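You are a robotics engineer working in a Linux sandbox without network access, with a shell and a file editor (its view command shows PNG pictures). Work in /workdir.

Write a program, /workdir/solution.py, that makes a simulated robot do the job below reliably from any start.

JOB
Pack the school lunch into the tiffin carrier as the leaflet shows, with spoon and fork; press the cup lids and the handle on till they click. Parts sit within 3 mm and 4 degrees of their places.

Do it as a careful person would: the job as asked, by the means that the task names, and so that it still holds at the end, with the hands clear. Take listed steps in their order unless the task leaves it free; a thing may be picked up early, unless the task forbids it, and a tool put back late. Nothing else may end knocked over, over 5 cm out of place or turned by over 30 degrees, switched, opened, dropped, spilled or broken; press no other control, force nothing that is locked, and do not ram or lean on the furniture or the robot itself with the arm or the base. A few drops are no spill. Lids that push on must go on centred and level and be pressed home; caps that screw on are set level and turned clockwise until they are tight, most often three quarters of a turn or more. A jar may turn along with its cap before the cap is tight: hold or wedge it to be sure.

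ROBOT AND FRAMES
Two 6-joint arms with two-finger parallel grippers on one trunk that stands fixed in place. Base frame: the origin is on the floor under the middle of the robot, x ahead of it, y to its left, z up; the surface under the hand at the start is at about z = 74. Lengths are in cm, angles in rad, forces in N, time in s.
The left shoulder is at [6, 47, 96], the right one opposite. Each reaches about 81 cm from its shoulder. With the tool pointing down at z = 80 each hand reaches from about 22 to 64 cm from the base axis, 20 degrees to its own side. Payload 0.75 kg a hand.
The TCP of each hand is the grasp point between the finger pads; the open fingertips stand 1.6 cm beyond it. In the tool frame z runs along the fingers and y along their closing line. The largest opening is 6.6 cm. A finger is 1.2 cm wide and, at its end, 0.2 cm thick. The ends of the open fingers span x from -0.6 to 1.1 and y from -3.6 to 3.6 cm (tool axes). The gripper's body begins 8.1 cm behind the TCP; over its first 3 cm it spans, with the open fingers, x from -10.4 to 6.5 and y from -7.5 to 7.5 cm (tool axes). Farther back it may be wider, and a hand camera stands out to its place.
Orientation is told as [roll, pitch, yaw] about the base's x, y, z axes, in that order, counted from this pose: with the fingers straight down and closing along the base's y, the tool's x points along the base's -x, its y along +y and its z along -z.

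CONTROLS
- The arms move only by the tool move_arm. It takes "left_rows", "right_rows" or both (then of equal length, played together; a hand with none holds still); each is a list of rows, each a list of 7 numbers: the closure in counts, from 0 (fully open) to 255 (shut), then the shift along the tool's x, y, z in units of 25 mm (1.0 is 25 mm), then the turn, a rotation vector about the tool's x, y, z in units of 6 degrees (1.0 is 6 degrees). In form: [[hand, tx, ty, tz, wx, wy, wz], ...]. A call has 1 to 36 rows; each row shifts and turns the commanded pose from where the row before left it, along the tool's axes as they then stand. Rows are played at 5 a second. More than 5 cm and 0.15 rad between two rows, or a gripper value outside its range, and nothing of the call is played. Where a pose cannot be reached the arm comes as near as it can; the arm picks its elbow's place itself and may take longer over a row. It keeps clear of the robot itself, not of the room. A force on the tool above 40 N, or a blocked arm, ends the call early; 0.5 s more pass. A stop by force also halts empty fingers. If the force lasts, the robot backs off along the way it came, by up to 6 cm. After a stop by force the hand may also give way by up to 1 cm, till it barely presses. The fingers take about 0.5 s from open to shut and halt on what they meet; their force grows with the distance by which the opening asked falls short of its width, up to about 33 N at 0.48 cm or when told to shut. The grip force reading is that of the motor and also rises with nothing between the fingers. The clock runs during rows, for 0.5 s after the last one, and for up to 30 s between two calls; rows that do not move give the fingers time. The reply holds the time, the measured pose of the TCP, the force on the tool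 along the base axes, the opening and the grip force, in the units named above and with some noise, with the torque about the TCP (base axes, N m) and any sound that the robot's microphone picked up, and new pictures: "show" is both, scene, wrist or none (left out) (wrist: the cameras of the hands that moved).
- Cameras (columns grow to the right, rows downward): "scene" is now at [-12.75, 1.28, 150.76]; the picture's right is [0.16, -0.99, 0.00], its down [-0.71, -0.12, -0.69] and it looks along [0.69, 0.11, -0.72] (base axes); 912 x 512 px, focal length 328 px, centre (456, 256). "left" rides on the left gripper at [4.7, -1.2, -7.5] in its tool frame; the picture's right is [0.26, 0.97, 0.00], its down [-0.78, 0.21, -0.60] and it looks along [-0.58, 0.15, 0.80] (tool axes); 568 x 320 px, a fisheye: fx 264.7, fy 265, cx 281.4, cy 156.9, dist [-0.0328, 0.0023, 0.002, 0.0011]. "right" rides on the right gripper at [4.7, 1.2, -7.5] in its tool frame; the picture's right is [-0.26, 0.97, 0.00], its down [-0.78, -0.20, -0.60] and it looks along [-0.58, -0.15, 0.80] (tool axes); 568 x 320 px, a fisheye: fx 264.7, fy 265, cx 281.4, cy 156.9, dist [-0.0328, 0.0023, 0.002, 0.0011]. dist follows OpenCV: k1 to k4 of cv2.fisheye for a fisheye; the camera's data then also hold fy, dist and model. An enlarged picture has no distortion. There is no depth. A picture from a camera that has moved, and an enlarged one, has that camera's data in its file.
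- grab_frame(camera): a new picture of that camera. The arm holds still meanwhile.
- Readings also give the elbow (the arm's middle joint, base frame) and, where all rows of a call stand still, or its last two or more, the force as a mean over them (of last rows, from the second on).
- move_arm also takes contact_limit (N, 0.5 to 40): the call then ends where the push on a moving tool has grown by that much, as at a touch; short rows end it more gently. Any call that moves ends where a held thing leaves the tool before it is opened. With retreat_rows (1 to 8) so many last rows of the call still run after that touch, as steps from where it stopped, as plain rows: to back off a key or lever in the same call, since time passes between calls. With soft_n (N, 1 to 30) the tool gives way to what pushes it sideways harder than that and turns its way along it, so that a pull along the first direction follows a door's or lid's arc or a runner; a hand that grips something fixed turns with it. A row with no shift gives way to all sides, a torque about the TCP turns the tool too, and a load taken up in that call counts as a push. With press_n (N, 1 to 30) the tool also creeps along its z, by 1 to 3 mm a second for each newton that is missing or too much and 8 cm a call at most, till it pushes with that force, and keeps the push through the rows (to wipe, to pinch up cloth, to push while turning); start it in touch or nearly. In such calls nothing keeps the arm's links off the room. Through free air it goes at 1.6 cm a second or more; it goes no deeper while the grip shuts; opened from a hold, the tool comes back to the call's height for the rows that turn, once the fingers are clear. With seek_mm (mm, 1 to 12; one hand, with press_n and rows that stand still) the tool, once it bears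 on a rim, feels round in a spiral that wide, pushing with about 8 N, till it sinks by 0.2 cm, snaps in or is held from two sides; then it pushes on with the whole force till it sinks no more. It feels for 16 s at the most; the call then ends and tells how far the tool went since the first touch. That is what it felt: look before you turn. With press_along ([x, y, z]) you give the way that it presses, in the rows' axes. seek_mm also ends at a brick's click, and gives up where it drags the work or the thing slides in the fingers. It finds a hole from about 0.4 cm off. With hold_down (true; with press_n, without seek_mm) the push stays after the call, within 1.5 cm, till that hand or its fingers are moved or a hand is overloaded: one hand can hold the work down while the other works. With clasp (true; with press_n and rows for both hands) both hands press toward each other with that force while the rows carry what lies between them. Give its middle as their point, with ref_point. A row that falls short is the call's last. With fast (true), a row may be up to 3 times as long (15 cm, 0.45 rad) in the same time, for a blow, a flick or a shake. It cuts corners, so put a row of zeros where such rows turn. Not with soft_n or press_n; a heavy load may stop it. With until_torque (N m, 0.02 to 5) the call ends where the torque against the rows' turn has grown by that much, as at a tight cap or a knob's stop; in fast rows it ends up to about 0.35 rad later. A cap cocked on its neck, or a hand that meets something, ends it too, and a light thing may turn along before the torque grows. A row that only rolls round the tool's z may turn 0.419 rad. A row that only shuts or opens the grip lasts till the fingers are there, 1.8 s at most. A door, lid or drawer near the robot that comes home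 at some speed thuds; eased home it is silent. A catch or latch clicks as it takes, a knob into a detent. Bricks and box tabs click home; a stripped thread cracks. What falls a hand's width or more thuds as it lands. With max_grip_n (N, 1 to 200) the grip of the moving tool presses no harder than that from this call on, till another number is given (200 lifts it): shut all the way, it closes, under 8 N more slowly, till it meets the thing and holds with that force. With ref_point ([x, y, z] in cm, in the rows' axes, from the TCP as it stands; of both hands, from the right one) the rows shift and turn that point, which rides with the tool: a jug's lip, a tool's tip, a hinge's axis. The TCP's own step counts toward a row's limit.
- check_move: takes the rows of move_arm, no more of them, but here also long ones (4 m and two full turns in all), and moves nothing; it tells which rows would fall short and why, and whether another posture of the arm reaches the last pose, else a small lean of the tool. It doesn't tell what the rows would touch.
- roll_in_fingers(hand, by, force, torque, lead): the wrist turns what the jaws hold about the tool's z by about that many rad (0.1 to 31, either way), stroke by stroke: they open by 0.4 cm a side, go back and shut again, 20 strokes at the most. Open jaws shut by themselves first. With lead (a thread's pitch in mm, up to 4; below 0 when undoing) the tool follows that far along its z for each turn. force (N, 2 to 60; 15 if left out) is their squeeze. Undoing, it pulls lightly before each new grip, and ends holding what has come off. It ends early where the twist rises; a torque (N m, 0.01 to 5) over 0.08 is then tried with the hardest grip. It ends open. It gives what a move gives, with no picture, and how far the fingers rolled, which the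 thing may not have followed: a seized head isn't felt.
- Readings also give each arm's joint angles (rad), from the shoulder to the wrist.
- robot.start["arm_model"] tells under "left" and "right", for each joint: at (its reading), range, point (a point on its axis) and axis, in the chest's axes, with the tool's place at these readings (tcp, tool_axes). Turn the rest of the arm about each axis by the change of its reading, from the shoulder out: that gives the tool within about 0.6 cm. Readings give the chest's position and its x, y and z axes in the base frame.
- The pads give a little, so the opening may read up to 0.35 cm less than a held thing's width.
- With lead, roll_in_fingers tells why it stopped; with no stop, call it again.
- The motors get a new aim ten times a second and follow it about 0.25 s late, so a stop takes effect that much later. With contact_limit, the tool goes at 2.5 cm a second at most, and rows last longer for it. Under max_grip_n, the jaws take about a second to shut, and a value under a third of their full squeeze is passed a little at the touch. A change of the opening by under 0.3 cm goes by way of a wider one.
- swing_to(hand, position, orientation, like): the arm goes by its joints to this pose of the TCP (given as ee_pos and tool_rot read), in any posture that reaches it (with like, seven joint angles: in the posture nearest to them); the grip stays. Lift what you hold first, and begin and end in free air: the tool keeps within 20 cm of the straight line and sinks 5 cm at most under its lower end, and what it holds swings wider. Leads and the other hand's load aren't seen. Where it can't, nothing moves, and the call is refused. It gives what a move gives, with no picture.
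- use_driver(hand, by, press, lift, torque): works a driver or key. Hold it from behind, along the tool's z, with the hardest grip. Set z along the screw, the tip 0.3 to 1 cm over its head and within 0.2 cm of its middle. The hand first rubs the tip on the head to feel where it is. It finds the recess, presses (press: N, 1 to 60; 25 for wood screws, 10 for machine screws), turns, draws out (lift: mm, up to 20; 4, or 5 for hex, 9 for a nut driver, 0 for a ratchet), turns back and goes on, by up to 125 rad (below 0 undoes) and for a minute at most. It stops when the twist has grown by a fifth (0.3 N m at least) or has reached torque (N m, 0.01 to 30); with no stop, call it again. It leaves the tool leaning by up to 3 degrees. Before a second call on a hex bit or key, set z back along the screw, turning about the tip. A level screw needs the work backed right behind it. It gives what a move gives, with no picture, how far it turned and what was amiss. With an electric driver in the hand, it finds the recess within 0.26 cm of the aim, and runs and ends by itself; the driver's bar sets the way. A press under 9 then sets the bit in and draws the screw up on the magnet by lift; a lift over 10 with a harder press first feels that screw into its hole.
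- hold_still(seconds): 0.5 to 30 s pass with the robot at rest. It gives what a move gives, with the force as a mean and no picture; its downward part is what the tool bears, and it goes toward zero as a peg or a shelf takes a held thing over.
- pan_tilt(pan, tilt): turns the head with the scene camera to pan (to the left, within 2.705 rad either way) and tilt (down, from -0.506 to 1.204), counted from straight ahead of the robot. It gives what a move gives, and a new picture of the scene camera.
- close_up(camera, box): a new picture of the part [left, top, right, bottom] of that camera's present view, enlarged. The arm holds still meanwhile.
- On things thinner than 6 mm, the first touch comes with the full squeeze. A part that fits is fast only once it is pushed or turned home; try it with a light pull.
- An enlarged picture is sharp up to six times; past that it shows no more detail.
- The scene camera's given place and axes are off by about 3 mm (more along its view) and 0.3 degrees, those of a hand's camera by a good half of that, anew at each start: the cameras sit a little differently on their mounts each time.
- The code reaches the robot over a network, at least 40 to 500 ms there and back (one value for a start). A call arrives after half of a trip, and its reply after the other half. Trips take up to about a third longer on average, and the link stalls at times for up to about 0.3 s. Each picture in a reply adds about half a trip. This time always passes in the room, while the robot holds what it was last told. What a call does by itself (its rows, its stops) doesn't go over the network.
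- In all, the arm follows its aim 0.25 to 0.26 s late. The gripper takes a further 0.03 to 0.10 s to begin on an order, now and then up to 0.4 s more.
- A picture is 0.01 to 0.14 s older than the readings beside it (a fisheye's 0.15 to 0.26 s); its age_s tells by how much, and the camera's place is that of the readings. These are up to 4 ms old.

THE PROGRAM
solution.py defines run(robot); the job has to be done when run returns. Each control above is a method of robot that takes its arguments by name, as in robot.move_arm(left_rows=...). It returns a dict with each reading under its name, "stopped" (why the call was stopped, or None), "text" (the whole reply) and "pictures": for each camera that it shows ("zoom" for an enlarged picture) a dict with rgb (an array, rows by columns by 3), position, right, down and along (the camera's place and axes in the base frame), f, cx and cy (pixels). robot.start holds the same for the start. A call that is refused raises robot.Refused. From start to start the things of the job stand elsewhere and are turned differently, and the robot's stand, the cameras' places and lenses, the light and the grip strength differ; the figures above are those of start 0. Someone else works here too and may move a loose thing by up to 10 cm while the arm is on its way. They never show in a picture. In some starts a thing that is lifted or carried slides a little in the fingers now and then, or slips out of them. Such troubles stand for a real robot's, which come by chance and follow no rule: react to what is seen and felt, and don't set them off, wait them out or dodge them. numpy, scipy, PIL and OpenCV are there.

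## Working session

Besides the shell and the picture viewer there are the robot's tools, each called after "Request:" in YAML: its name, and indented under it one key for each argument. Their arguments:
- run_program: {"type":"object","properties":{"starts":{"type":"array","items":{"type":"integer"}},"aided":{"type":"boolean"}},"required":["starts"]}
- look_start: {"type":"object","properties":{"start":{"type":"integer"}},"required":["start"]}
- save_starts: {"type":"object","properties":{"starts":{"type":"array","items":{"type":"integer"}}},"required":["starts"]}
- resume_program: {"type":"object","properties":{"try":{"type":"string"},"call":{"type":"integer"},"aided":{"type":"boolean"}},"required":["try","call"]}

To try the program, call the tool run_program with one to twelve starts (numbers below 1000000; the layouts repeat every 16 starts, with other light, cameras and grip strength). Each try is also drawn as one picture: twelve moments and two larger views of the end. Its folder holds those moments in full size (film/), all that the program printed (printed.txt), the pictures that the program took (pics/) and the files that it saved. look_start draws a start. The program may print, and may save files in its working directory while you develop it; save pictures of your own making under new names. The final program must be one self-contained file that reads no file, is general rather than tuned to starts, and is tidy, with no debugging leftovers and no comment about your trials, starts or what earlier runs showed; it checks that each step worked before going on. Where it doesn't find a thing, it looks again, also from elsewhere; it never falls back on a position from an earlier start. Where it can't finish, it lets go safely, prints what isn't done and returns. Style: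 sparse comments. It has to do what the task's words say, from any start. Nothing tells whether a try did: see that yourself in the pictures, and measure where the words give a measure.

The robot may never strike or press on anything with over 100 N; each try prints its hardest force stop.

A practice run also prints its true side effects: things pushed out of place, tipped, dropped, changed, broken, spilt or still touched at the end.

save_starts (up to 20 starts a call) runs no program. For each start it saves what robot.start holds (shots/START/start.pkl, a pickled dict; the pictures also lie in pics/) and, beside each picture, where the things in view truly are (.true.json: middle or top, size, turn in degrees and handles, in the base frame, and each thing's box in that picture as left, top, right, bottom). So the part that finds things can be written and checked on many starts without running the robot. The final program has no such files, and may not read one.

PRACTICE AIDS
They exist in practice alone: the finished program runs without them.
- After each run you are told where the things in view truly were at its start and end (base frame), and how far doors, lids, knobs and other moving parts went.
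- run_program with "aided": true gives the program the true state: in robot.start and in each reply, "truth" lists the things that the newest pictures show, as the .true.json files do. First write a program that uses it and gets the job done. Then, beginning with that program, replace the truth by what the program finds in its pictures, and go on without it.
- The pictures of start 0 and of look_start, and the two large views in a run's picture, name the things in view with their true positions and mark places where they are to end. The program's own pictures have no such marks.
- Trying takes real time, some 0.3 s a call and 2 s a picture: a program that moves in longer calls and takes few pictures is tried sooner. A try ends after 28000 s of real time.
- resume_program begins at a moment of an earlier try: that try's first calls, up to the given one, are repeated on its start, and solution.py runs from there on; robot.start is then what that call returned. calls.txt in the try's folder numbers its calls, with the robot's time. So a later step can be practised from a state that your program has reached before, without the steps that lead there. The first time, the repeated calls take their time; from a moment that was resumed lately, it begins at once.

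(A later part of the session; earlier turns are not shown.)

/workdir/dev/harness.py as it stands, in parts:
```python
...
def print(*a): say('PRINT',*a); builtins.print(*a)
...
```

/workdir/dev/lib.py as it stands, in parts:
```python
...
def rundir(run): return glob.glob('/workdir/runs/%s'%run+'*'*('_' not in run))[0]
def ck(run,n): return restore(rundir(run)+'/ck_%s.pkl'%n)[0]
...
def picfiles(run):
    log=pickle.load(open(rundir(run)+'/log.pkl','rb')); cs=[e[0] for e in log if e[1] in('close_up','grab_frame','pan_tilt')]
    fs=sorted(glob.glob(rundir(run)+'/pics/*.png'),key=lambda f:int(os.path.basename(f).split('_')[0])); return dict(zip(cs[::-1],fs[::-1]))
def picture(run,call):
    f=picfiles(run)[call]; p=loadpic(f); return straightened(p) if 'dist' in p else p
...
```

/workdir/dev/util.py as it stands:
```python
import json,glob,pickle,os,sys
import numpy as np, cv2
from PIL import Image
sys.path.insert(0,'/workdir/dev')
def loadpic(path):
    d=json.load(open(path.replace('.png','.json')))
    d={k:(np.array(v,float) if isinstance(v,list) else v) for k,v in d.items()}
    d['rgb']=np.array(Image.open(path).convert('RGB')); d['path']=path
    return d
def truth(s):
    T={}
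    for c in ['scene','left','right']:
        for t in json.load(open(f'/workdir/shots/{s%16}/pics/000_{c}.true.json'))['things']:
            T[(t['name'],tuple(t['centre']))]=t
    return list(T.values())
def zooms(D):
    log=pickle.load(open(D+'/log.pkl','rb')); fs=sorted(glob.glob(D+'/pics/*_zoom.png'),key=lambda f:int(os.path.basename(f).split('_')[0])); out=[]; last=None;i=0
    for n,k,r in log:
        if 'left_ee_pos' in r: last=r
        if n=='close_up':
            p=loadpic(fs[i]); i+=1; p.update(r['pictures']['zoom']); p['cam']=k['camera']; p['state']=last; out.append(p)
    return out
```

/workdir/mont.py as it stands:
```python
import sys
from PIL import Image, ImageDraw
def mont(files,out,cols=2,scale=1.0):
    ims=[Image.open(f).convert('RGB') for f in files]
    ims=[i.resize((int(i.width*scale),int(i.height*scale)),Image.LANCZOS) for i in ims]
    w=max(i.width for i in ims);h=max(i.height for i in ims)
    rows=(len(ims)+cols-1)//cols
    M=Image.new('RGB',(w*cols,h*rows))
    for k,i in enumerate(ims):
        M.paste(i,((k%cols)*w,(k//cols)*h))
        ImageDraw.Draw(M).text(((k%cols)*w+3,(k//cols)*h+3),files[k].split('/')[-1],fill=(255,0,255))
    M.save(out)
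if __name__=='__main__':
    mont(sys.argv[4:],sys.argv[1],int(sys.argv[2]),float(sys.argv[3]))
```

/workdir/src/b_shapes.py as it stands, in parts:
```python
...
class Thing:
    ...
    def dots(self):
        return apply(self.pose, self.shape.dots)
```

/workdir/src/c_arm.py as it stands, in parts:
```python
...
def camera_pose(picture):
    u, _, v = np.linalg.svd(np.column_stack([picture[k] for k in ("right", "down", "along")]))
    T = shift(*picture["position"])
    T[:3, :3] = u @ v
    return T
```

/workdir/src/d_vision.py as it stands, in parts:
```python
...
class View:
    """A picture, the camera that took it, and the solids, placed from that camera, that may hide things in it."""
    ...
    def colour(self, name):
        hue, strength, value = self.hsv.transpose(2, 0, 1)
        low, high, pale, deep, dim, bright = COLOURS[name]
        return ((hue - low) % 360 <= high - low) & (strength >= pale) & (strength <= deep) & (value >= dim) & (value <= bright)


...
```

```bash
cd /workdir; sed -n 1,300p src/h_job.py
```

```text
# ---------------------------------------------------------------- handling

PARKED = {"left": (25, 58, 112), "right": (30, -35, 105)}
# Poses from which a hand's camera sees the table: place, yaw, and lean about the base's y and x.
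LOOKOUTS = {"left": [(27, 45, 100, -0.5, -0.6, -0.1), (54, 32, 99, 1.8, 0.6, -0.4), (54, 29, 102, 1.7, -0.6, -0.3),
                     (47, 19, 100, 1.2, 0.6, 0.3), (44, 26, 99, -1.6, -0.4, -0.4), (45, 43, 100, -2.0, 0.6, -0.5),
                     (44, 15, 100, -2.0, 0.5, 0.4), (27, 9, 100, -0.3, -0.5, 0.4)],
            "right": [(32, -9, 99, 0.1, -0.5, 0.2), (48, -14, 103, -0.3, 0.6, 0.5), (36, -14, 100, 1.4, 0.0, 0.5),
                      (30, 2, 102, 2.3, -0.6, 0.1), (31, -13, 100, 1.8, 0.6, -0.4), (28, -20, 100, 2.5, -0.4, -0.3)]}
# Offsets at which a part that lands on a rim feels for its opening.
FEELERS = (0, 0), (0, 0), (0.15, 0), (-0.15, 0), (0, 0.18), (0, -0.18), (0.17, 0.17), (-0.17, -0.17), (0.17, -0.17), (-0.17, 0.17)
GRIP_SPREAD = np.array([0.15, 0.1, 0.15, 0.012, 0.02, 0.012])
PUSHES = 8, 14, 20, 26, 32


class Hands:
    """Taking things and putting them down."""

    def __init__(self, robot):
        self.link = Link(robot)
        self.arms = self.left, self.right = Arm(self.link, "left"), Arm(self.link, "right")
        self.world = World(self.link, self.arms)

    def travel(self, arm, T):
        goal, space = arm.joints(T), Space(self.world, arm)
        routes = (space.route(goal, arm.gap, margin) for margin in (1.4, 0.6, 0.2) if goal is not None)
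        route = next(filter(None, routes), None)
        if not route:
            raise Trouble(f"there is no free way for the {arm.side} arm")
        arm.way_out = []
        arm.follow(route[0], np.clip(1.5 * route[1], 0.8, 3.5))
        arm.nudge = np.eye(4)

    def park(self, arm):
        T = flat(*PARKED[arm.side]) @ DOWN
        if np.linalg.norm(arm.pose()[:3, 3] - T[:3, 3]) > 6:
            self.travel(arm, T)

    def lookouts(self, arm):
        """Takes the hand to each of its lookouts that is free."""
        if arm is self.left and self.world.open_tin() and self.overlook(arm, self.world.open_tin()):
            yield
        for x, y, z, yaw, pitch, roll in LOOKOUTS[arm.side]:
            T = flat(x, y, z, yaw) @ turn(1, pitch) @ turn(0, roll) @ DOWN
            if arm.joints(T) is not None and Space(self.world, arm).room(arm.joints(T), arm.gap) > 2:
                self.travel(arm, T)
                yield

    def pointing(self, arm, thing, back, gap, leans):
        """The handiest pose in which the fingers point down at a thing from this far back; None if there is none."""
        space, top = Space(self.world, arm, [thing]), level(thing.pose) @ shift(z=thing.shape.height)
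        tools = [top @ turn(2, np.radians(yaw)) @ turn(1, lean) @ DOWN @ shift(-0.27, 0, -TIP - back) for yaw in AROUND for lean in leans]
        marks = [space.ease([(T, gap), (T @ shift(z=-2), gap)]) - 4 * T[2, 2] + 0.1 * T[:3, 0] @ arm.pose()[:3, 0] for T in tools]
        return tools[np.argmax(marks)] if max(marks) > NO else None

    def overlook(self, arm, thing):
        """Takes the open hand to where its camera has a clear view of a thing, if it can."""
        T = self.pointing(arm, thing, 5.5, FULL_GAP, (0, 0.25, -0.25, 0.5, -0.5))
        if T is not None:
            self.travel(arm, T)
            arm.open()
        return T is not None

    def take(self, arm, thing, hold, lift=CRUISE):
        world = self.world
        self.travel(arm, hold.approach(thing.pose)[0])
        arm.open(hold.wide)
        if world.refresh(arm, [world.hand(arm), world.scene()]) or thing.lost:
            raise Trouble("something has been moved")
        aloft, near, _ = hold.approach(thing.pose)
        arm.way_out, arm.hold = [aloft], hold
        if np.linalg.norm(untwist(inv(arm.pose()) @ near)[:3]) > 0.5:
            arm.move(near)
        views, group = world.close_views(arm, thing), world.standing(thing)
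        world.fit(arm, views, [group], 0.2)
        if group.count >= SEEN and not still_there(views, group, world.things):
            group.undo()
            thing.lost = True
            raise Trouble(f"the {thing.kind} is not where it was")
        _, near, on = hold.approach(thing.pose)
        arm.way_out.append(near)
        arm.settle(near, close=0.15, height=0.4, lean=0.03, yaw=0.03)
        arm.move(on, 1.0, False)
        if arm.miss(on)[2] < -0.6:
            raise Trouble(f"the fingers met something at the {thing.kind}")
        arm.settle(on, close=0.12, height=0.12, lean=0.025, yaw=0.025, tries=3)
        arm.shut(hold.grip.force)
        if abs(arm.gap - hold.width) > 0.55:
            raise Trouble(f"the {thing.kind} is not between the fingers")
        arm.load, arm.grip, thing.packed = thing, inv(arm.pose()) @ thing.pose, False
        arm.grip[1, 3] = inv(hold.tool)[1, 3]
        arm.way_out = [shift(z=lift) @ on]
        arm.move(arm.way_out[0])
        self.sight(arm)

    def sight(self, arm, about=(), reach=0.5):
        """Measures how the load sits in the fingers, and where the things about it are."""
        world, load = self.world, arm.load
        world.loads()
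        views = world.close_views(arm, load)
        for doubt, reach in ((1, reach), (4, 0.7), (8, 1.4)):
            held = Loose([load], GRIP_SPREAD * doubt, arm.pose())
            groups = [world.standing(thing, 0.12 * doubt) for thing in about]
            world.fit(arm, views, [held, *groups], reach)
            slid = np.abs(held.errors / held.spread).max() > 2.5
            if not slid and all(group.support > 0.5 or group.count < SEEN for group in (held, *groups)):
                return
        for group in groups:
            if group.support < 0.35 and group.count >= SEEN:
                group.undo()
                group.things[0].lost = True
                raise Trouble(f"the {group.things[0].kind} is not where it was")
        if held.support < 0.25:
            raise Slipped(f"the {load.kind} is not in the fingers")

    def bring(self, arm, pose, point=(0, 0, 0), **limits):
        """Takes the load straight to a pose, with care for where its `point` is."""
        T = arm.carrying(pose)
        if np.abs(arm.miss(T)[:3]).max() > 0.3:
            arm.move(T, 1.0)
        arm.settle(T, apply(arm.grip, point), **limits)

    def way_in(self, arm, place):
        hold = copy.copy(arm.hold)
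        change = untwist(arm.grip @ hold.tool)
        if np.linalg.norm(change[:3]) > 0.25 or np.linalg.norm(change[3:]) > 0.07:
            hold.tool = inv(arm.grip)
        return next(filter(None, (place.best(Space(self.world, arm, give=give), hold)[1] for give in (0, 0.15))), None)

    def footing(self, place):
        """The things by which a place is found."""
        things = place.frame, place.frame and self.world.open_tin(), place.base and place.base.thing
        return [thing for thing in dict.fromkeys(things) if thing and thing is not place.thing]

    def put(self, arm, place, way):
        world, thing, entry = self.world, arm.load, place.entry
        about = self.footing(place)
        if len(place.yaws) > 1:
            self.travel(arm, arm.carrying(place.way(*way)[0]))
            if not about and world.refresh(arm, [world.hand(arm), world.scene()]):
                raise Trouble("something has been moved")
            self.sight(arm, about)
            for pose in place.way(*way)[:-1]:
                self.bring(arm, pose, close=0.12, height=0.25)
        arm.way_out = [arm.carrying(place.way(*way)[-2])]
        for aside in FEELERS:
            if self.lower(arm, place, way, about, aside):
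                break
        else:
            raise Trouble(f"the {thing.kind} does not go into its place")
        if entry.clicks:
            arm.shut(200)
            self.push(arm, thing, arm.grip[:3, 3])
        world.loads()
        thing.packed, arm.load = bool(about), None
        thing.pose = level(place.way(*way)[-1]) @ shift(z=-way[2])
        arm.way_out = [arm.pose(arm.goal) @ shift(z=-arm.hold.back)]
        arm.open(arm.gap + arm.hold.grip.loose + 0.2)
        arm.move(arm.way_out.pop(), 1.0)

    def lower(self, arm, place, way, about, aside):
        """Lowers the load into its place; lifts it again and tells so if it lands on a rim."""
        entry = place.entry

        def pose(z):
            return shift(*place.pose[:3, :3] @ (*aside, z)) @ place.way(*way[:2], 0)[-1]

        def descend(z, speed):
            T = arm.carrying(pose(z))
            arm.move(T, speed, False)
            return z - arm.miss(T, arm.grip[:3, 3])[2]

        hover = max(entry.guide + 0.35, way[2] + 0.7)
        if about:
            self.bring(arm, pose(hover), close=0.15, height=0.25)
            self.sight(arm, about, 0.25)
        if entry.guide:
            self.bring(arm, pose(hover), close=0.07, yaw=0.012 if entry.guide > 1 else 0.025)
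        if entry.guide > 1:
            reached = descend(entry.guide - 0.9, 0.4)
            self.sight(arm, about, 0.4)
            _, height, lean, _ = place.error(arm.load)
            if max(reached, height) > entry.guide - 0.45 or lean > 0.06:
                arm.move(shift(z=1.4) @ arm.pose(arm.goal))
                return False
        if about and not entry.guide:
            self.bring(arm, pose(way[2] + 0.05), close=0.08, height=0.12, yaw=0.025, tries=3)
        elif descend(way[2] - 0.25 * (not way[2]), 0.5) > max(0.35, entry.guide - 0.35) and entry.guide:
            arm.move(arm.carrying(pose(hover)))
            return False
        return True

    def push(self, arm, thing, point):
        """Pushes down, harder and harder, till the thing clicks home."""
        for arm.push, arm.push_point in itertools.product(PUSHES, [point]):
            if self.link.clicked:
                break
            arm.send([arm.command(arm.goal)])
        arm.push = 0
        arm.send([arm.command(arm.goal)])
        thing.clicked = self.link.clicked

    def press(self, arm, thing):
        """Presses a thing home with the fingertips."""
        T = self.pointing(arm, thing, 0, 0, (0, -0.2, 0.2))
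        if T is None:
            raise Trouble(f"the {thing.kind} can't be reached to press it")
        arm.shut(200)
        self.travel(arm, shift(z=3) @ T)
        arm.way_out = [shift(z=3) @ T]
        arm.move(shift(z=0.5) @ T)
        arm.settle(shift(z=0.5) @ T, (0.27, 0, TIP))
        self.link.clicked = False
        arm.move(shift(z=-0.3) @ T, 0.4, False)
        self.push(arm, thing, (0.27, 0, TIP))
        arm.move(arm.way_out.pop())

    def free_spots(self, thing):
        """Free spots on the table, the handiest first."""
        others = [other for other in self.world.things if other is not thing]
        dots = np.vstack([self.world.clutter] + [other.dots() for other in others])
        spots = np.stack(np.meshgrid(np.arange(30, 62.0), np.arange(-8, 58.0)), -1).reshape(-1, 2)
        room = np.minimum(cKDTree(dots[:, :2]).query(spots)[0], spots[:, 0] - 26) - thing.shape.radius
        for tray in self.world.all("tray"):
            room[tray.shape.hull.distance(apply(inv(tray.pose), np.c_[spots, np.full(len(spots), TABLE + 0.4)])) < 0] = 0
        reach = np.linalg.norm(spots - self.left.shoulder[:2], axis=1)
        marks = np.minimum(room, 4) - 0.25 * np.maximum(reach - 48, 0) - 0.05 * np.linalg.norm(spots - thing.pose[:2, 3], axis=1)
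        chosen = []
        for i in np.argsort(-marks):
            if room[i] > 1 and all(np.linalg.norm(spots[i] - spot) > 4 for spot in chosen):
                chosen.append(spots[i])
        return chosen[:14]

    def set_down(self, arm):
        for spot in self.free_spots(arm.load):
            for yaw in np.arange(0, np.pi, np.pi / 4):
                place = Place(arm.load.kind, flat(*spot, yaw=yaw))
                way = self.way_in(arm, place)
                if way:
                    return self.put(arm, place, way)
        raise GiveUp(f"there is no room to set the {arm.load.kind} down")

    def relay(self, thing, place):
        """Sets a thing down where the left hand can take it to its place."""
        best, marks = (NO,), {}
        spaces = {arm: Space(self.world, arm, [thing]) for arm in self.arms}
        takers = [arm for arm in self.arms if choose_hold(spaces[arm], thing)[1]]
        yaws = np.arange(0, 2 * np.pi / thing.shape.turns, np.pi / 4) if thing.shape.turns else [0]
        for tried, spot in enumerate(self.free_spots(thing) if takers else []):
            for yaw in yaws:
                stop = Place(thing.kind, flat(*spot, yaw=yaw))
                onward = choose_hold(spaces[self.left], thing, place, stop.pose, marks=marks)[0]
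                for arm in takers if onward > best[0] else []:
                    mark, hold = choose_hold(spaces[arm], thing, stop)
                    best = max(best, (mark + onward, arm, hold, stop), key=first)
            if tried >= 2 and best[0] > NO:
                break
        if best[0] == NO:
            raise GiveUp(f"the {thing.kind} is out of reach")
        _, arm, hold, stop = best
        if arm is self.right:
            self.park(self.left)
        self.take(arm, thing, hold)
        way = self.way_in(arm, stop)
        if not way:
            raise Trouble(f"the {thing.kind} sits badly in the fingers")
        self.put(arm, stop, way)
        self.park(self.right)

    def back_off(self, arm, slipped):
        """Gets the hand out of a tight spot, and gives up a load that is gone."""
        arm.push = 0
        if arm.load and (slipped or arm.gap < arm.hold.width - 0.7):
            self.world.loads()
            arm.load.lost, arm.load = True, None
        if arm.way_out and not arm.load and arm.hold:
            arm.open(max(arm.gap, arm.hold.width + arm.hold.grip.loose))
        while arm.way_out:
            arm.move(arm.way_out.pop(), 1.0, False)
        arm.anchor()


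# ---------------------------------------------------------------- the job

STACKED, CAPPED = Entry(1.2, 5.0, 0.6), Entry(3.2, 0, 0.9, follows=1, clicks=True)
DROPPED, SLOTTED = Entry(5.5, drops=(0, 0.2, 0.4, 0.7, 1.0, 1.4, 1.8)), Entry(5.8, 0, 5.0, (0, 0.6, 1.2, 2.0))
# What goes on what and where in the frame, in the leaflet's order; the frame's x runs through its posts.
LEAFLET = [("noodle tin", None, (0, 0, 0.4), STACKED),
           *(("egg", "noodle tin", (0, y, 3.2), Entry(3.3, drops=(0, 0.3))) for y in (2.5, -2.5)),
           ("plain tin", "noodle tin", (0, 0, 5.4), STACKED),
           *((cup, "plain tin", (x, 0, 6.2), Entry(5.5)) for cup, x in (("sauce cup", 2.73), ("stew cup", -2.73))),
           *(("cup lid", cup, (x, 0, 6.2 + CAP_SEAT), CAPPED) for cup, x in (("sauce cup", 2.73), ("stew cup", -2.73))),
           ("divided tin", "plain tin", (0, 0, 10.4), STACKED),
           *(("fritter", "divided tin", (x, y, 11.2), DROPPED) for y in (2.18, -2.18) for x in (2.18, -2.18)),
           ("lid", "divided tin", (0, 0, 15.4), STACKED),
           ("handle", None, (0, 0, 18.2), Entry(2.3, 0, 1.5, clicks=True)),
           ("spoon", None, (-POCKET, 0, 8.5), SLOTTED), ("fork", None, (POCKET, 0, 8.5), SLOTTED)]
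TRIES = 8
```

```bash
cd /workdir; sed -n 300,520p src/h_job.py; cat dev/harness.py; cat dev/lib.py; cat build.py
```

```text
TRIES = 8


class Job(Hands):
    def __init__(self, robot):
        super().__init__(robot)
        self.places = []
        for kind, base, offset, entry in LEAFLET:
            base = next((place for place in self.places if place.kind == base), None)
            self.places.append(Place(kind, shift(*offset), None, base, entry))

    def begin(self):
        """Finds the things, and measures the errors of the arms and cameras on them."""
        world = self.world
        for arm in self.arms[::-1]:
            arm.swing(arm.joints(flat(*PARKED[arm.side]) @ DOWN))
        world.turn_head()
        views = [world.scene()]
        world.survey(views)
        for focus in itertools.product((36, 58), (-5, 22, 48), [TABLE]):
            if any(map(world.lacking, COUNTS)):
                world.survey([world.scene(np.array(focus), 4)])
        world.clutter = clutter(world.whole, world.things)
        for arm in self.arms[::-1]:
            own = [world.hand(arm, calibrated=False) for _ in self.lookouts(arm)]
            calibrate_roughly(arm, own, world.things)
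            views += own
            self.park(self.right)
        adjust(views, [world.standing(thing, 1.0) for thing in world.things], cameras=[world.head, *self.arms], reach=0.8)
        for view in views[1:]:
            world.survey([view])
        missing = [kind for kind in COUNTS if world.lacking(kind) and kind != "tray"]
        if missing:
            raise GiveUp(f"I can't find: {', '.join(missing)}")
        world.sort_cutlery(views)
        frame = world.frame()
        frame.pose = flat(*frame.pose[:3, 3], wrap(yaw_of(frame.pose) + np.pi / 4, np.pi) - np.pi / 4)
        for place in self.places:
            place.frame = frame

    def search(self):
        """Looks for the lost things: from the head, then from the hands."""
        world = self.world

        def look(views):
            return all([world.find_again(thing, views) for thing in world.things if thing.lost])
        if not any(thing.lost for thing in world.things) or look([world.scene()]):
            return
        for arm in self.arms:
            self.park(arm)
        if look([world.scene()]) or look([world.scene(apply(world.frame().pose, UP * 8), 4)]):
            return
        for arm in self.arms:
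            if any(look([world.hand(arm)]) for _ in self.lookouts(arm)):
                return self.park(self.right)
            self.park(arm)
        needed = [thing.kind for thing in world.things if thing.lost and thing.kind not in ("tray", "stand")]
        if needed:
            raise GiveUp(f"I can't find: {', '.join(needed)}")
        for thing in world.things:
            thing.lost = False

    def shut_in(self):
        """A thing beside the frame that the growing stack would put out of reach, and its place."""
        world = self.world
        for i, place in enumerate(self.places):
            stack = [Thing(lower.kind, lower.pose).dots() for lower in self.places[:i] if lower.entry.side]
            for thing in world.all(place.kind):
                if stack and apart(thing.pose, world.frame().pose) < 20:
                    spaces = [Space(world, arm, [thing], stack) for arm in self.arms]
                    if not any(choose_hold(space, thing)[1] for space in spaces):
                        return thing, place

    def fill(self, place):
        world, arm, goal = self.world, self.left, place
        if arm.load and arm.load is not place.thing:
            self.set_down(arm)
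        if not arm.load:
            used, marks = [other.thing for other in self.places if other is not place], {}
            things = [place.thing] if place.thing else [thing for thing in world.all(place.kind) if thing not in used]
            goal = place.thing and place.close_by(place.thing) or place
            lift = CRUISE if goal is place else goal.entry.rise
            choices = [(*choose_hold(Space(world, arm, [thing]), thing, goal, None, lift, marks), thing) for thing in things]
            _, hold, thing = max(choices, key=first)
            if not hold and goal is not place:
                print(f"The {place.kind} may be a little off, and the fingers can't get at it.")
                place.filled = thing.packed = True
                return
            if not hold:
                return self.relay(thing, place)
            self.take(arm, thing, hold, lift)
            place.thing = thing
        way = self.way_in(arm, goal) or goal is not place and (goal.yaws[0], 0, 0.3)
        if not way:
            return self.set_down(arm)
        self.link.clicked = False
        self.put(arm, goal, way)
        place.filled, place.checked = True, False
        if place.entry.clicks:
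            self.fasten(arm, place)
        self.inspect(arm, place)

    def fasten(self, arm, place):
        """Sees to it that a part has clicked home; a cup and its lid are one thing from then on."""
        thing, place.filled = place.thing, False
        if not thing.clicked:
            self.measure(arm, [place])
            if thing.lost or place.error(thing)[0] > 0.4:
                raise Trouble(f"the {place.kind} is not on its seat")
            self.press(arm, thing)
        if not thing.clicked:
            raise Trouble(f"the {place.kind} has not clicked")
        place.filled = True
        if place.base:
            cup = place.base.thing
            cup.kind, cup.shape = "closed cup", SHAPES["closed cup"]
            self.world.things.remove(thing)

    def measure(self, arm, places):
        """Fits the parts in these places anew; gives the places whose parts are off or don't show clearly."""
        world, things = self.world, [place.thing for place in places]
        for place, thing in zip(places, things):
            thing.pose = flat(*thing.pose[:2, 3], place.pose[2, 3], yaw_of(thing.pose))
        groups = [seated(place.thing, place.entry) for place in places]
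        views = world.close_views(arm, things[0])
        world.fit(arm, views, [world.standing(thing, 0.12) for thing in self.footing(places[0])] + groups, 0.5)
        doubtful = []
        for place, thing, group in zip(places, things, groups):
            clear = group.count >= SEEN and group.support > 0.5
            if not clear:
                group.undo()
            coloured = thing.kind in PATCHES and patch_share(views, thing.kind, thing.pose, set(world.things) - {thing}) > 0.45
            thing.lost = group.count >= SEEN and group.support < 0.38 and not coloured
            if thing.lost or not place.holds(thing) or not clear and place is places[0]:
                doubtful.append(place)
        return doubtful

    def inspect(self, arm, place):
        """Measures the part just placed and its neighbours in the open tin; what is off is to be placed again."""
        place = place.base if place.kind == "cup lid" else place
        places = [place] + [other for other in self.places if other.filled and other is not place
                            and not other.entry.guide and other.base is place.base and not place.entry.guide]
        if self.measure(arm, places) and self.overlook(arm, place.thing if place.entry.guide else place.base.thing):
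            self.measure(arm, places)
        for other in places:
            thing = other.thing
            other.filled = not thing.lost and (other.holds(thing) or thing.clicked)
            thing.packed = other.filled
            if other.filled:
                thing.pose = flat(*thing.pose[:2, 3], other.pose[2, 3], yaw_of(thing.pose))
                other.checked = True

    def attempt(self, step, *arguments):
        try:
            self.search()
            step(*arguments)
        except Trouble as trouble:
            print(f"Trying again: {trouble}.")
            self.recover(trouble)

    def recover(self, trouble):
        for _ in range(3):
            try:
                for arm in self.arms:
                    self.back_off(arm, isinstance(trouble, Slipped))
                if self.right.load:
                    self.set_down(self.right)
                return self.park(self.right)
            except Trouble as more:
                trouble = more

    def prepare(self):
        for _ in range(3):
            shut_in = self.shut_in()
            if not shut_in:
                break
            self.attempt(self.relay, *shut_in)

    def next_place(self):
        return next((place for place in self.places if not place.filled), None)

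    def pack(self, place):
        place.tries += 1
        if place.tries > TRIES:
            raise GiveUp(f"the {place.kind} does not get to its place")
        self.attempt(self.fill, place)

    def finish(self):
        for arm in self.arms:
            try:
                if arm.load:
                    self.set_down(arm)
                self.park(arm)
            except (Trouble, GiveUp) as why:
                print(f"The {arm.side} hand is not clear: {why}.")


def run(robot):
    job = Job(robot)
    try:
        job.begin()
        job.prepare()
        while job.next_place():
            job.pack(job.next_place())
    except (Trouble, GiveUp) as why:
        print(f"Stopping: {why}.")
    job.finish()
    left = [place.kind for place in job.places if not place.filled]
    print(f"Not packed: {', '.join(left)}." if left else "The lunch is packed.")


# ================================================================ development harness
import json, os, pickle, time, traceback, sys, builtins
from PIL import Image
np.set_printoptions(linewidth=200, suppress=True, precision=2)
CFG = json.load(open('/workdir/dev/cfg.json'))
class D: n=0; t=0; pic=0; job=None; log=[]; truth={}; f=None; base=0; ck=0
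def say(*a):
    D.f.write('%4d %6.1f ' % (D.n, D.t) + ' '.join(str(x) for x in a) + '\n'); D.f.flush()
def print(*a): say('PRINT',*a); builtins.print(*a)
class Rec:
    def __init__(s, robot): s.r=robot; s.start=robot.start; s.Refused=robot.Refused
    def __getattr__(s, name):
        def f(**k):
            r=getattr(s.r,name)(**k); D.n+=1; D.t=r.get('t',D.t)
            D.log.append((D.n,name,k,{a:b for a,b in r.items() if a not in('pictures','truth')}))
            if r.get('truth'): D.truth=r['truth']
            odd=[l for l in r['text'].splitlines() if not l.startswith(('t:','left_','right_','chest','head pan','left joints','right joints')) and 'times; it has' not in l and l.strip() and l!='taken']
            if r.get('stopped') or odd: say('REPLY',name,r.get('stopped'),' / '.join(odd)[:400])
            return r
        return f
def fmt(T): x=untwist(T); return '[%.2f %.2f %.2f | %.1f %.1f %.1f]'%(*x[:3],*np.degrees(x[3:]))
def overlay(view,things,others,margin=45):
    im=np.clip(cv2.cvtColor(view.hsv,cv2.COLOR_HSV2RGB)*255,0,255).astype(np.uint8); allp=[]
    for t in things:
        m=view.outline(t,others)
        if len(m)==0: continue
        P,u,n=view.normals(t.pose,m); o,s=view.peaks(u,n,m[:,9:],3); ok=((s>.2)&(abs(o)<np.maximum(1.1,.06*view.f/view.depth(P))[:,None])).any(1); allp.append(u)
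        for p,g in zip(u,ok): im[int(p[1]+.5),int(p[0]+.5):int(p[0]+.5)+2]=(0,255,0) if g else (255,0,255)
    if allp and view.size[0]>900:
        u=np.vstack(allp); a=max(int(u[:,0].min())-margin,0); im=im[:,a:int(u[:,0].max())+margin]
    return np.pad(im,((0,max(0,512-im.shape[0])),(0,0),(0,0)))[:512]
def wrap_method(cls,name,before=None,after=None):
    old=getattr(cls,name)
    def new(self,*a,**k):
        c=before(self,*a,**k) if before else None
        r=old(self,*a,**k)
        if after: after(self,r,c,*a,**k)
        return r
    setattr(cls,name,new)
class P(pickle.Pickler):
    def persistent_id(s,o):
        if isinstance(o,Shape): return ('shape',[k for k,v in SHAPES.items() if v is o][0])
        if isinstance(o,Solid): return ('solid',o.planes,o.corners)
        if isinstance(o,(Grip,Entry)): return ('tuple',type(o).__name__,tuple(o))
        if isinstance(o,type) and o.__name__ in globals() and globals()[o.__name__] is o and o.__module__==Job.__module__: return ('cls',o.__name__)
def _prefit(w,arm,views,groups,*a,**k):
    if CFG.get('dump',1):
        P(open('f%04d.pkl'%D.n,'wb'),protocol=1).dump(dict(side=arm.side,views=[dict(call=v.call,state=v.state,blockers=v.blockers,owner=v.owner) for v in views],groups=groups,things=w.things,a=a,truth=D.truth,tool=arm.pose()))
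def _fit(w,r,c,arm,views,groups,*a,**k):
    D.pic+=1; name='f%04d'%D.n
    Image.fromarray(np.hstack([overlay(v,[t for g in groups for t in g.things],w.things) for v in views])).save(name+'.jpg',quality=88)
    G=groups if len(groups)<7 else [g for g in groups if g.count>=25 and (g.support<.45 or np.abs(g.errors[:2]).max()>.25)]
    say('  fit',name,'cam',fmt(twist(views[0].owner.errors)),*['%s %.2f/%d %s'%(g.things[0].kind,g.support,g.count,fmt(twist(g.errors))) for g in G])
wrap_method(World,'fit',_prefit,_fit)
wrap_method(View,'__init__',lambda v,*a,**k:setattr(v,'call',D.n))
def _settle(arm,r,n0,T,point=(0,0,0),**k):
    m=arm.miss(T,point); say('  settle',r,D.n-n0,'[%.2f %.2f %.2f | %.1f %.1f %.1f]'%(*m[:3],*np.degrees(m[3:])))
wrap_method(Arm,'settle',lambda *a,**k:D.n,_settle)
def _move(arm,r,c,T,*a,**k):
    m=arm.miss(T); say('  move z%.1f'%(T[2,3]-TABLE),'[%.2f %.2f %.2f | %.1f %.1f %.1f]'%(*m[:3],*np.degrees(m[3:])),'F',arm.reading('force'))
wrap_method(Arm,'move',None,_move)
wrap_method(Arm,'send',None,lambda arm,r,c,*a,**k:arm.push and say('  push',arm.push,arm.pose()[:3,3],'F',arm.reading('force'),'gap',arm.gap))
wrap_method(Arm,'shut',None,lambda arm,r,c,*a:say('  shut',arm.gap,arm.reading('finger_force')))
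wrap_method(Hands,'take',lambda j,arm,t,h,*a:say('TAKE',arm.side,t.kind,t.pose[:3,3],'lean %.0f w %.1f/%.1f'%(np.degrees(np.pi-lean_of(h.tool)),h.width,h.wide)),lambda j,r,c,arm,t,h,*a:say('  grip off',fmt(arm.grip@h.tool),'gap',arm.gap))
wrap_method(Hands,'put',lambda j,arm,p,w:say('PUT',arm.load.kind,p.pose[:3,3],'way',np.array(w)))
wrap_method(Hands,'lower',None,lambda j,r,c,arm,p,w,ab,aside:say('  lower',r,aside))
def _inspect(j,r,c,arm,p):
    say('PLACED',p.kind,p.filled,'try',p.tries)
def _err(pl,r,c,t):
    if sys._getframe(2).f_code.co_name in('holds','lower') and sys._getframe(3).f_code.co_name!='inspect': say('  error',t.kind,(inv(pl.pose)@t.pose)[:3,3],'aside %.2f h %.2f lean %.1f yaw %.1f'%(*r[:2],*np.degrees(r[2:])))
wrap_method(Place,'error',None,_err)
wrap_method(Job,'inspect',None,_inspect)
wrap_method(World,'find_again',lambda w,t,v:t.pose,lambda w,r,c,t,v:say('FIND',t.kind,r,c[:3,3],'->',t.pose[:3,3]))
TN={'tiffin carrier frame':'frame','tiffin carrier lid':'lid','boiled egg half':'egg','sweet rice fritter':'fritter','tiffin spoon':'spoon','tiffin fork':'fork','carrier handle':'handle'}
def tell_truth(job):
    if not D.truth: return
    T=D.truth; F=[t for t in T if 'frame' in t['name']]
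    if not F: return
    f=job.world.frame(); F=F[0]; y0=yaw_of(f.pose); y=y0+wrap(np.radians(F['yaw'])-y0,np.pi); Q=inv(flat(*F['centre'][:2],TABLE,y)); o=['frame %s yaw %.1f tilt %.1f mine %s %.1f'%(F['centre'],F['yaw'],F['tilt'],f.pose[:2,3],np.degrees(y0))]
    T=sorted([t for t in T if t is not F and np.hypot(*apply(Q,t['centre'])[:2])<9],key=lambda t:-t['centre'][2])
    for t in T[:6]:
        o.append('%s %s z%s yaw %.0f tilt %.0f'%(TN.get(t['name'],t['name']),apply(Q,t['centre'])[:2],np.array(t['foot_top_z'])-TABLE,np.degrees(wrap(np.radians(t['yaw'])-y)),t['tilt']))
    say('TRUTH',' | '.join(o))
def checkpoint(job):
    tell_truth(job)
    rob,w=job.link.robot,job.world; job.link.robot=None; now=job.link.now; job.link.now={k:v for k,v in now.items() if k!='pictures'}
    keep=w.whole.hsv,w.whole.lab,w.whole.filled; w.whole.hsv=w.whole.lab=w.whole.filled=None
    P(open('ck_%d.pkl'%D.n,'wb'),protocol=1).dump((job,D.n)); job.link.robot=rob; job.link.now=now; w.whole.hsv,w.whole.lab,w.whole.filled=keep
    pickle.dump(D.log,open('log.pkl','wb'))
    say('CHECKPOINT',D.n,'done',sum(p.filled for p in job.places),'cpu %.0f'%time.process_time(),time.strftime('%H:%M'),'MB',__import__('resource').getrusage(0).ru_maxrss//1024)
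def restore(path):
    class U(pickle.Unpickler):
        def persistent_load(s,p):
            if p[0]=='solid': o=Solid.__new__(Solid); o.planes,o.corners=p[1:]; return o
            return SHAPES[p[1]] if p[0]=='shape' else globals()[p[1]](*p[2]) if p[0]=='tuple' else globals()[p[1]]
    return U(open(path,'rb')).load()
def _begin(j,r,c):
    for a in j.arms: say('calib',a.side,np.degrees(a.errors[:6]),a.errors[6:9],a.errors[12:15])
    say(' '.join('%s(%.1f,%.1f,%.0f)'%(t.kind,*t.pose[:2,3],np.degrees(yaw_of(t.pose))) for t in j.world.things))
wrap_method(Job,'begin',None,_begin)
wrap_method(World,'survey',None,lambda w,r,c,v:(any(map(w.lacking,COUNTS)) or D.n<8) and say('survey lacking',[k for k in COUNTS if w.lacking(k)],'cpu %.0f'%time.process_time(),' '.join('%s %.2f'%(t.kind[:4],t.score) for t in w.things)))
def run(robot):
    D.f=open('log.txt','w'); rec=Rec(robot); job=None
    try:
        try:
            if CFG.get('resume'):
                job,D.n=restore(CFG['resume']); job.link.robot=rec; job.link.now=robot.start
                if CFG.get('script'): exec(open(CFG['script']).read(),{**globals(),'job':job})
            else:
                job=Job(rec); job.begin(); checkpoint(job); job.prepare()
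            while job.next_place() and job.places.index(job.next_place())<CFG.get('stop',99) and time.process_time()<CFG.get('cpu',1500):
                job.pack(job.next_place()); checkpoint(job)
        except (Trouble,GiveUp) as why: print('Stopping:',why)
        if CFG.get('stop',99)>90: job.finish()
        print('left:',[p.kind for p in job.places if not p.filled])
        if D.truth: job.world.scene(apply(job.world.frame().pose,UP*10),3); tell_truth(job)
    except BaseException:
        say(traceback.format_exc()[-1500:]); builtins.print(traceback.format_exc()[-300:])
    pickle.dump(D.log,open('log.pkl','wb'))
import glob,sys,os,pickle,time,json
sys.path.insert(0,'/workdir/dev')
for _f in sorted(glob.glob('/workdir/src/*.py')): exec(compile(open(_f).read(),_f,'exec'))
from util import loadpic,truth,zooms
from PIL import Image
np.set_printoptions(linewidth=200,suppress=True,precision=2)
def show(view,things,others=(),k=1,crop=None):
    im=np.clip(cv2.cvtColor(view.hsv,cv2.COLOR_HSV2RGB)*255,0,255).astype(np.uint8); im=cv2.resize(im,None,fx=k,fy=k,interpolation=cv2.INTER_CUBIC)
    allp=[]
    for t in things:
        m=view.outline(t,[*things,*others])
        if len(m)==0: continue
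        P,u,n=view.normals(t.pose,m); o,s=view.peaks(u,n,m[:,9:],3); ok=((s>.2)&(abs(o)<np.maximum(1.1,.06*view.f/view.depth(P))[:,None])).any(1); allp.append(u)
        for p,g in zip((u+.5)*k-.5,ok): im[int(p[1]+.5):int(p[1]+.5)+1+(k>1.9),int(p[0]+.5):int(p[0]+.5)+1+(k>1.9)]=(0,255,0) if g else (255,0,255)
    if crop and allp:
        u=np.vstack(allp)*k; a=np.maximum(u.min(0)-crop,0).astype(int); b=(u.max(0)+crop).astype(int); im=im[a[1]:b[1],a[0]:b[0]]
    return im
def sheet(ims,path='/workdir/pics/a.png',W=1600):
    rows=[[]]
    for im in ims:
        if sum(i.shape[1]+4 for i in rows[-1])+im.shape[1]>W and rows[-1]: rows.append([])
        rows[-1].append(im)
    R=[np.hstack([np.pad(i,((0,max(j.shape[0] for j in r)-i.shape[0]),(0,4),(0,0))) for i in r]) for r in rows]
    w=max(i.shape[1] for i in R); Image.fromarray(np.vstack([np.pad(i,((0,4),(0,w-i.shape[1]),(0,0))) for i in R])).save(path)
KIND={'tiffin carrier frame':'frame','tiffin carrier lid':'lid','boiled egg half':'egg','sweet rice fritter':'fritter','tiffin spoon':'spoon','tiffin fork':'fork','carrier handle':'handle'}
def true_things(s):
    out=[]
    for t in truth(s):
        k=KIND.get(t['name'],t['name'])
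        if k not in SHAPES: continue
        c=t['centre']; z=t['foot_top_z'][0] if t['tilt']<4 else c[2]-SHAPES[k].height/2
        out.append(Thing(k,flat(c[0],c[1],z,np.radians(t['yaw']))))
    return out
def Head(): return Camera([0.35, 0.35, 0.6, 0.006, 0.006, 0.006])
class FakeRobot:
    class Refused(Exception): pass
    def __init__(s,start): s.start=start
def restore(path):
    class U(pickle.Unpickler):
        def persistent_load(s,p):
            if p[0]=='solid': o=Solid.__new__(Solid); o.planes,o.corners=p[1:]; return o
            return SHAPES[p[1]] if p[0]=='shape' else globals()[p[1]](*p[2]) if p[0]=='tuple' else globals()[p[1]]
    return U(open(path,'rb')).load()
def rundir(run): return glob.glob('/workdir/runs/%s'%run+'*'*('_' not in run))[0]
def ck(run,n): return restore(rundir(run)+'/ck_%s.pkl'%n)[0]
@functools.lru_cache(None)
def picfiles(run):
    log=pickle.load(open(rundir(run)+'/log.pkl','rb')); cs=[e[0] for e in log if e[1] in('close_up','grab_frame','pan_tilt')]
    fs=sorted(glob.glob(rundir(run)+'/pics/*.png'),key=lambda f:int(os.path.basename(f).split('_')[0])); return dict(zip(cs[::-1],fs[::-1]))
def picture(run,call):
    f=picfiles(run)[call]; p=loadpic(f); return straightened(p) if 'dist' in p else p
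def fitcase(run,n):
    """views, groups and things just before the fit at call n"""
    d=restore(rundir(run)+'/f%04d.pkl'%n); d['views']=[View(picture(run,v['call']),v['owner'],v['state'],v['blockers']) for v in d['views']]; return d
def fmt(T): x=untwist(T); return '[%.2f %.2f %.2f | %.1f %.1f %.1f]'%(*x[:3],*np.degrees(x[3:]))
def draw_solid(im,view,solid,pose,k=1):
    for planes in solid.planes:
        P=solid.corners[np.abs((planes[:,:3]@solid.corners.T+planes[:,3:]).max(0))<2e-3]
        cv2.polylines(im,[cv2.convexHull(np.int32((view.project(apply(pose,P))+.5)*k))],True,(0,255,255),1)
    return im
import glob,sys,json
src=''.join(open(f).read() for f in sorted(glob.glob('/workdir/src/*.py')))
if sys.argv[1:2]!=['final']:
    src+=open('/workdir/dev/harness.py').read()
    json.dump(eval('dict(%s)'%','.join(sys.argv[1:])),open('/workdir/dev/cfg.json','w'))
open('/workdir/solution.py','w').write(src); compile(src,'s','exec')
```

```bash
cd /workdir; ls shots/8 shots/8/pics; python3 mont.py pics/a.png 2 0.85 shots/8/pics/*scene.png shots/0/pics/*scene.png shots/5/pics/*scene.png shots/13/pics/*scene.png; python3 - <<'E'
import sys; sys.path.insert(0,'dev')
from util import truth
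for s in range(16):
    T=truth(s)
    print(s,' '.join('%s(%.0f,%.0f)'%(t['name'].split()[-1][:5],*t['centre'][:2]) for t in T))
E
```

```text
shots/8:
pics
start.pkl

shots/8/pics:
000_left.json
000_left.png
000_left.true.json
000_right.json
000_right.png
000_right.true.json
000_scene.json
000_scene.png
000_scene.true.json
0 frame(53,22) tin(58,39) tin(60,55) tin(57,5) lid(52,-9) half(42,47) half(42,39) fritt(40,63) fritt(41,20) fritt(46,58) fritt(30,60) cup(43,11) cup(45,5) spoon(31,-9) fork(37,-11) handl(34,23)
1 frame(53,22) tin(58,39) tin(59,55) tin(58,6) lid(58,-11) half(32,29) half(42,31) fritt(36,60) fritt(29,47) fritt(46,59) fritt(43,24) cup(38,5) cup(41,17) spoon(32,-7) fork(38,-8) handl(62,22)
2 frame(53,22) tin(55,39) tin(58,54) tin(56,6) lid(59,-10) half(34,38) half(36,49) fritt(31,26) fritt(29,42) fritt(33,60) fritt(63,21) cup(43,10) cup(44,-0) spoon(35,-12) fork(41,-12) handl(42,22)
3 frame(53,22) tin(60,39) tin(56,53) tin(59,6) lid(59,-11) half(30,30) half(47,35) fritt(29,45) fritt(33,38) fritt(38,48) fritt(32,60) cup(33,2) cup(44,6) spoon(35,-8) fork(41,-8) handl(41,23)
4 frame(53,22) tin(60,40) tin(54,56) tin(61,5) lid(50,-10) half(49,39) half(30,27) fritt(34,53) fritt(44,29) fritt(41,57) fritt(29,36) cup(39,12) cup(33,4) spoon(34,-8) fork(40,-6) handl(37,25)
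5 frame(58,27) tin(58,44) tin(60,60) tin(56,11) lid(53,-4) half(36,58) half(39,51) fritt(29,58) fritt(34,27) fritt(32,35) fritt(48,42) cup(41,19) cup(44,6) spoon(36,-2) fork(42,-4) handl(43,31)
6 frame(54,23) tin(60,39) tin(53,53) tin(58,6) lid(52,-9) half(41,10) half(37,38) fritt(32,25) fritt(39,45) fritt(33,60) fritt(39,52) cup(46,3) cup(33,-16) spoon(34,-8) fork(41,-8) handl(40,23)
7 frame(54,23) tin(56,40) tin(60,53) tin(58,6) lid(61,-11) half(34,49) half(33,32) fritt(29,47) fritt(35,20) fritt(49,58) fritt(41,45) cup(42,9) cup(34,-17) spoon(31,-10) fork(37,-10) handl(44,22)
8 frame(51,22) tin(57,39) tin(56,54) tin(61,7) lid(53,-9) half(38,27) half(36,37) fritt(41,60) fritt(47,39) fritt(34,46) fritt(31,29) cup(44,8) cup(34,-15) spoon(36,-8) fork(42,-8) handl(34,19)
9 frame(56,23) tin(57,40) tin(53,56) tin(58,6) lid(60,-10) half(32,59) half(41,38) fritt(32,30) fritt(35,43) fritt(41,52) fritt(66,53) cup(39,8) cup(36,-15) spoon(34,-6) fork(41,-8) handl(42,20)
10 frame(54,23) tin(58,40) tin(54,56) tin(57,6) lid(54,-10) half(32,62) half(39,60) fritt(28,45) fritt(40,33) fritt(42,27) fritt(33,29) cup(30,21) cup(37,-16) spoon(34,-6) fork(41,-6) handl(42,14)
11 frame(58,23) tin(62,40) tin(61,55) tin(63,6) lid(63,-11) half(37,17) half(70,21) fritt(42,44) fritt(46,36) fritt(46,62) fritt(52,38) cup(37,29) cup(40,-14) spoon(37,-7) fork(44,-7) handl(44,20)
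12 frame(53,22) tin(59,40) tin(58,56) tin(58,6) lid(58,-11) half(35,41) half(41,38) fritt(39,60) fritt(31,23) fritt(32,30) fritt(37,51) cup(41,9) cup(40,-1) spoon(34,-11) fork(40,-9) handl(41,22)
13 frame(52,22) tin(58,37) tin(55,54) tin(60,6) lid(60,-11) half(37,60) half(39,45) fritt(29,60) fritt(29,46) fritt(33,52) fritt(34,38) cup(29,24) cup(46,11) spoon(36,-5) fork(42,-7) handl(36,24)
14 frame(53,22) tin(58,39) tin(59,55) tin(51,7) lid(52,-8) half(36,60) half(34,45) fritt(41,53) fritt(29,38) fritt(39,29) fritt(45,60) cup(39,20) cup(39,9) spoon(33,-7) fork(40,-7) handl(32,25)
15 frame(53,22) tin(56,40) tin(56,56) tin(58,6) lid(56,-10) half(31,25) half(41,40) fritt(29,43) fritt(39,53) fritt(34,62) fritt(36,45) cup(45,10) cup(31,-18) spoon(35,-7) fork(41,-4) handl(40,25)
```

View /workdir/pics/a.png

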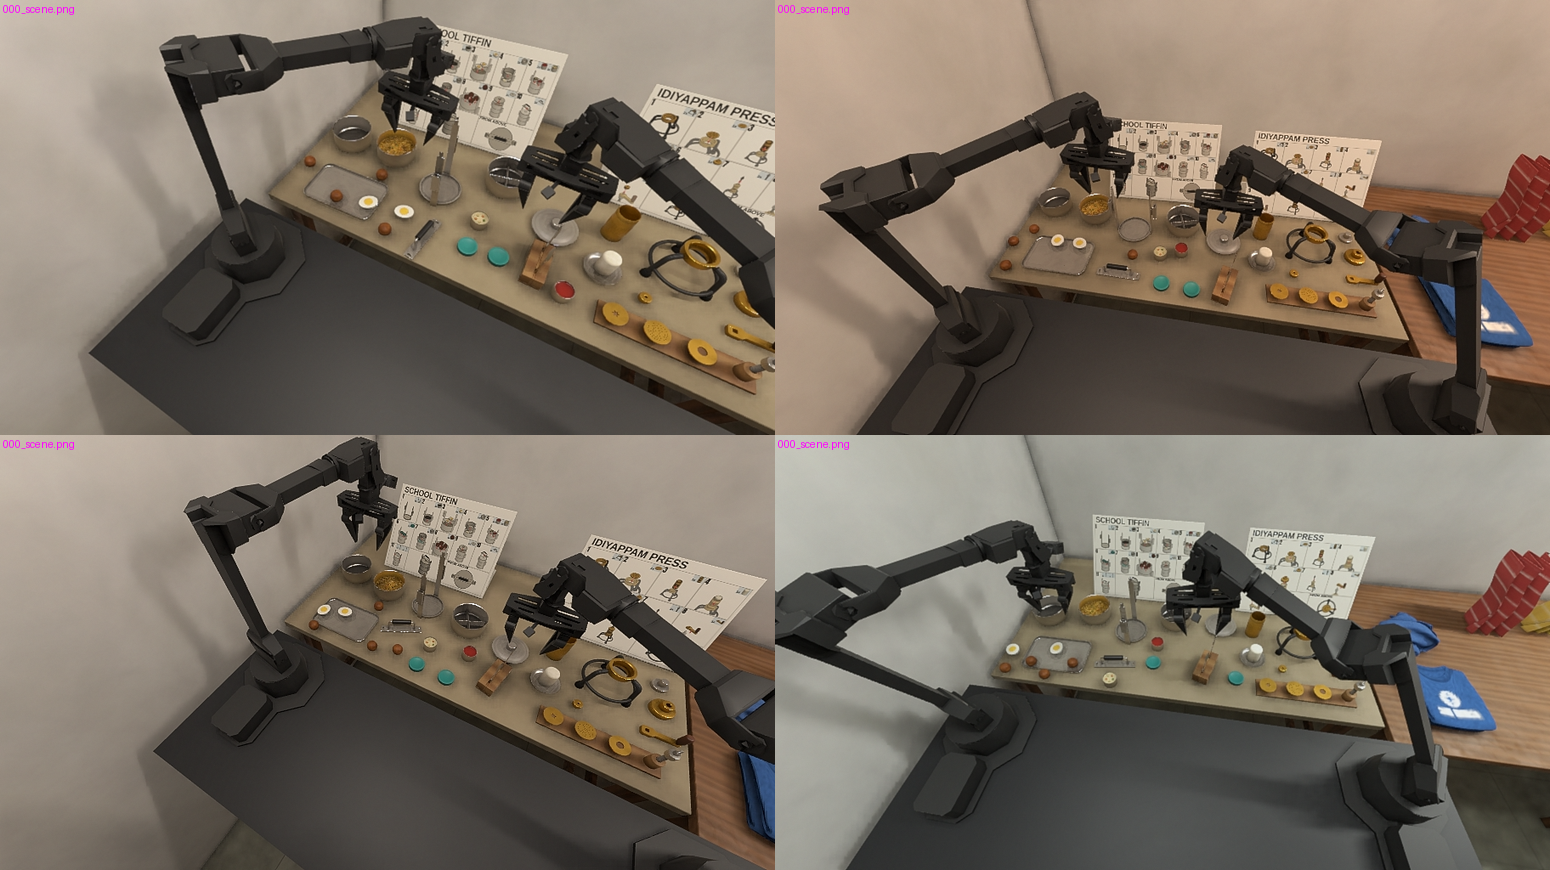

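```bash
cd /workdir; ls runs/019_start8/*.pkl | grep ck_; ls runs/019_start0/ | grep ck_; ls runs/018_start5 | grep ck_; ls runs/019_start8/pics | head -20; cat > dev/t40.py <<'E'
from lib import *
import matplotlib; matplotlib.use('Agg'); import matplotlib.pyplot as plt
fig,ax=plt.subplots(2,2,figsize=(16,11))
for i,run in enumerate(['019_start8','019_start0']):
    n=sorted(int(os.path.basename(f)[3:-4]) for f in glob.glob(rundir(run)+'/ck_*.pkl'))[0]
    job=ck(run,n); c=job.world.clutter
    ax[i,0].scatter(-c[:,1],c[:,0],c=c[:,2]-74,s=12); ax[i,0].set_aspect('equal')
    for t in job.world.things: d=t.dots(); ax[i,0].plot(-d[:,1],d[:,0],'r.',ms=1)
    f=picfiles(run); p=picture(run,3); v=View(p,job.world.head,camera_pose(p))
    ax[i,1].imshow(p['rgb']); ax[i,1].contour(v.colour('table'),[.5],colors='r',linewidths=.5)
plt.tight_layout(); plt.savefig('/workdir/pics/a.png',dpi=100)
E
cd dev; python3 t40.py
```

```text
runs/019_start8/ck_105.pkl
runs/019_start8/ck_130.pkl
runs/019_start8/ck_157.pkl
runs/019_start8/ck_185.pkl
runs/019_start8/ck_214.pkl
runs/019_start8/ck_239.pkl
runs/019_start8/ck_244.pkl
runs/019_start8/ck_27.pkl
runs/019_start8/ck_286.pkl
runs/019_start8/ck_314.pkl
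runs/019_start8/ck_338.pkl
runs/019_start8/ck_366.pkl
runs/019_start8/ck_399.pkl
runs/019_start8/ck_423.pkl
runs/019_start8/ck_447.pkl
runs/019_start8/ck_469.pkl
runs/019_start8/ck_486.pkl
runs/019_start8/ck_503.pkl
runs/019_start8/ck_52.pkl
runs/019_start8/ck_520.pkl
runs/019_start8/ck_541.pkl
runs/019_start8/ck_549.pkl
runs/019_start8/ck_551.pkl
runs/019_start8/ck_553.pkl
runs/019_start8/ck_81.pkl
ck_115.pkl
ck_142.pkl
ck_27.pkl
ck_31.pkl
ck_58.pkl
ck_83.pkl
ck_111.pkl
ck_141.pkl
ck_170.pkl
ck_198.pkl
ck_229.pkl
ck_266.pkl
ck_27.pkl
ck_300.pkl
ck_328.pkl
ck_362.pkl
ck_58.pkl
ck_84.pkl
000_left.json
000_left.png
000_right.json
000_right.png
000_scene.json
000_scene.png
003_scene.json
003_scene.png
004_zoom.json
004_zoom.png
007_right.json
007_right.png
009_right.json
009_right.png
012_right.json
012_right.png
014_right.json
014_right.png
018_left.json
018_left.pngTraceback (most recent call last):
  File "/workdir/dev/t40.py", line 2, in <module>
    import matplotlib; matplotlib.use('Agg'); import matplotlib.pyplot as plt
    ^^^^^^^^^^^^^^^^^
ModuleNotFoundError: No module named 'matplotlib'
```

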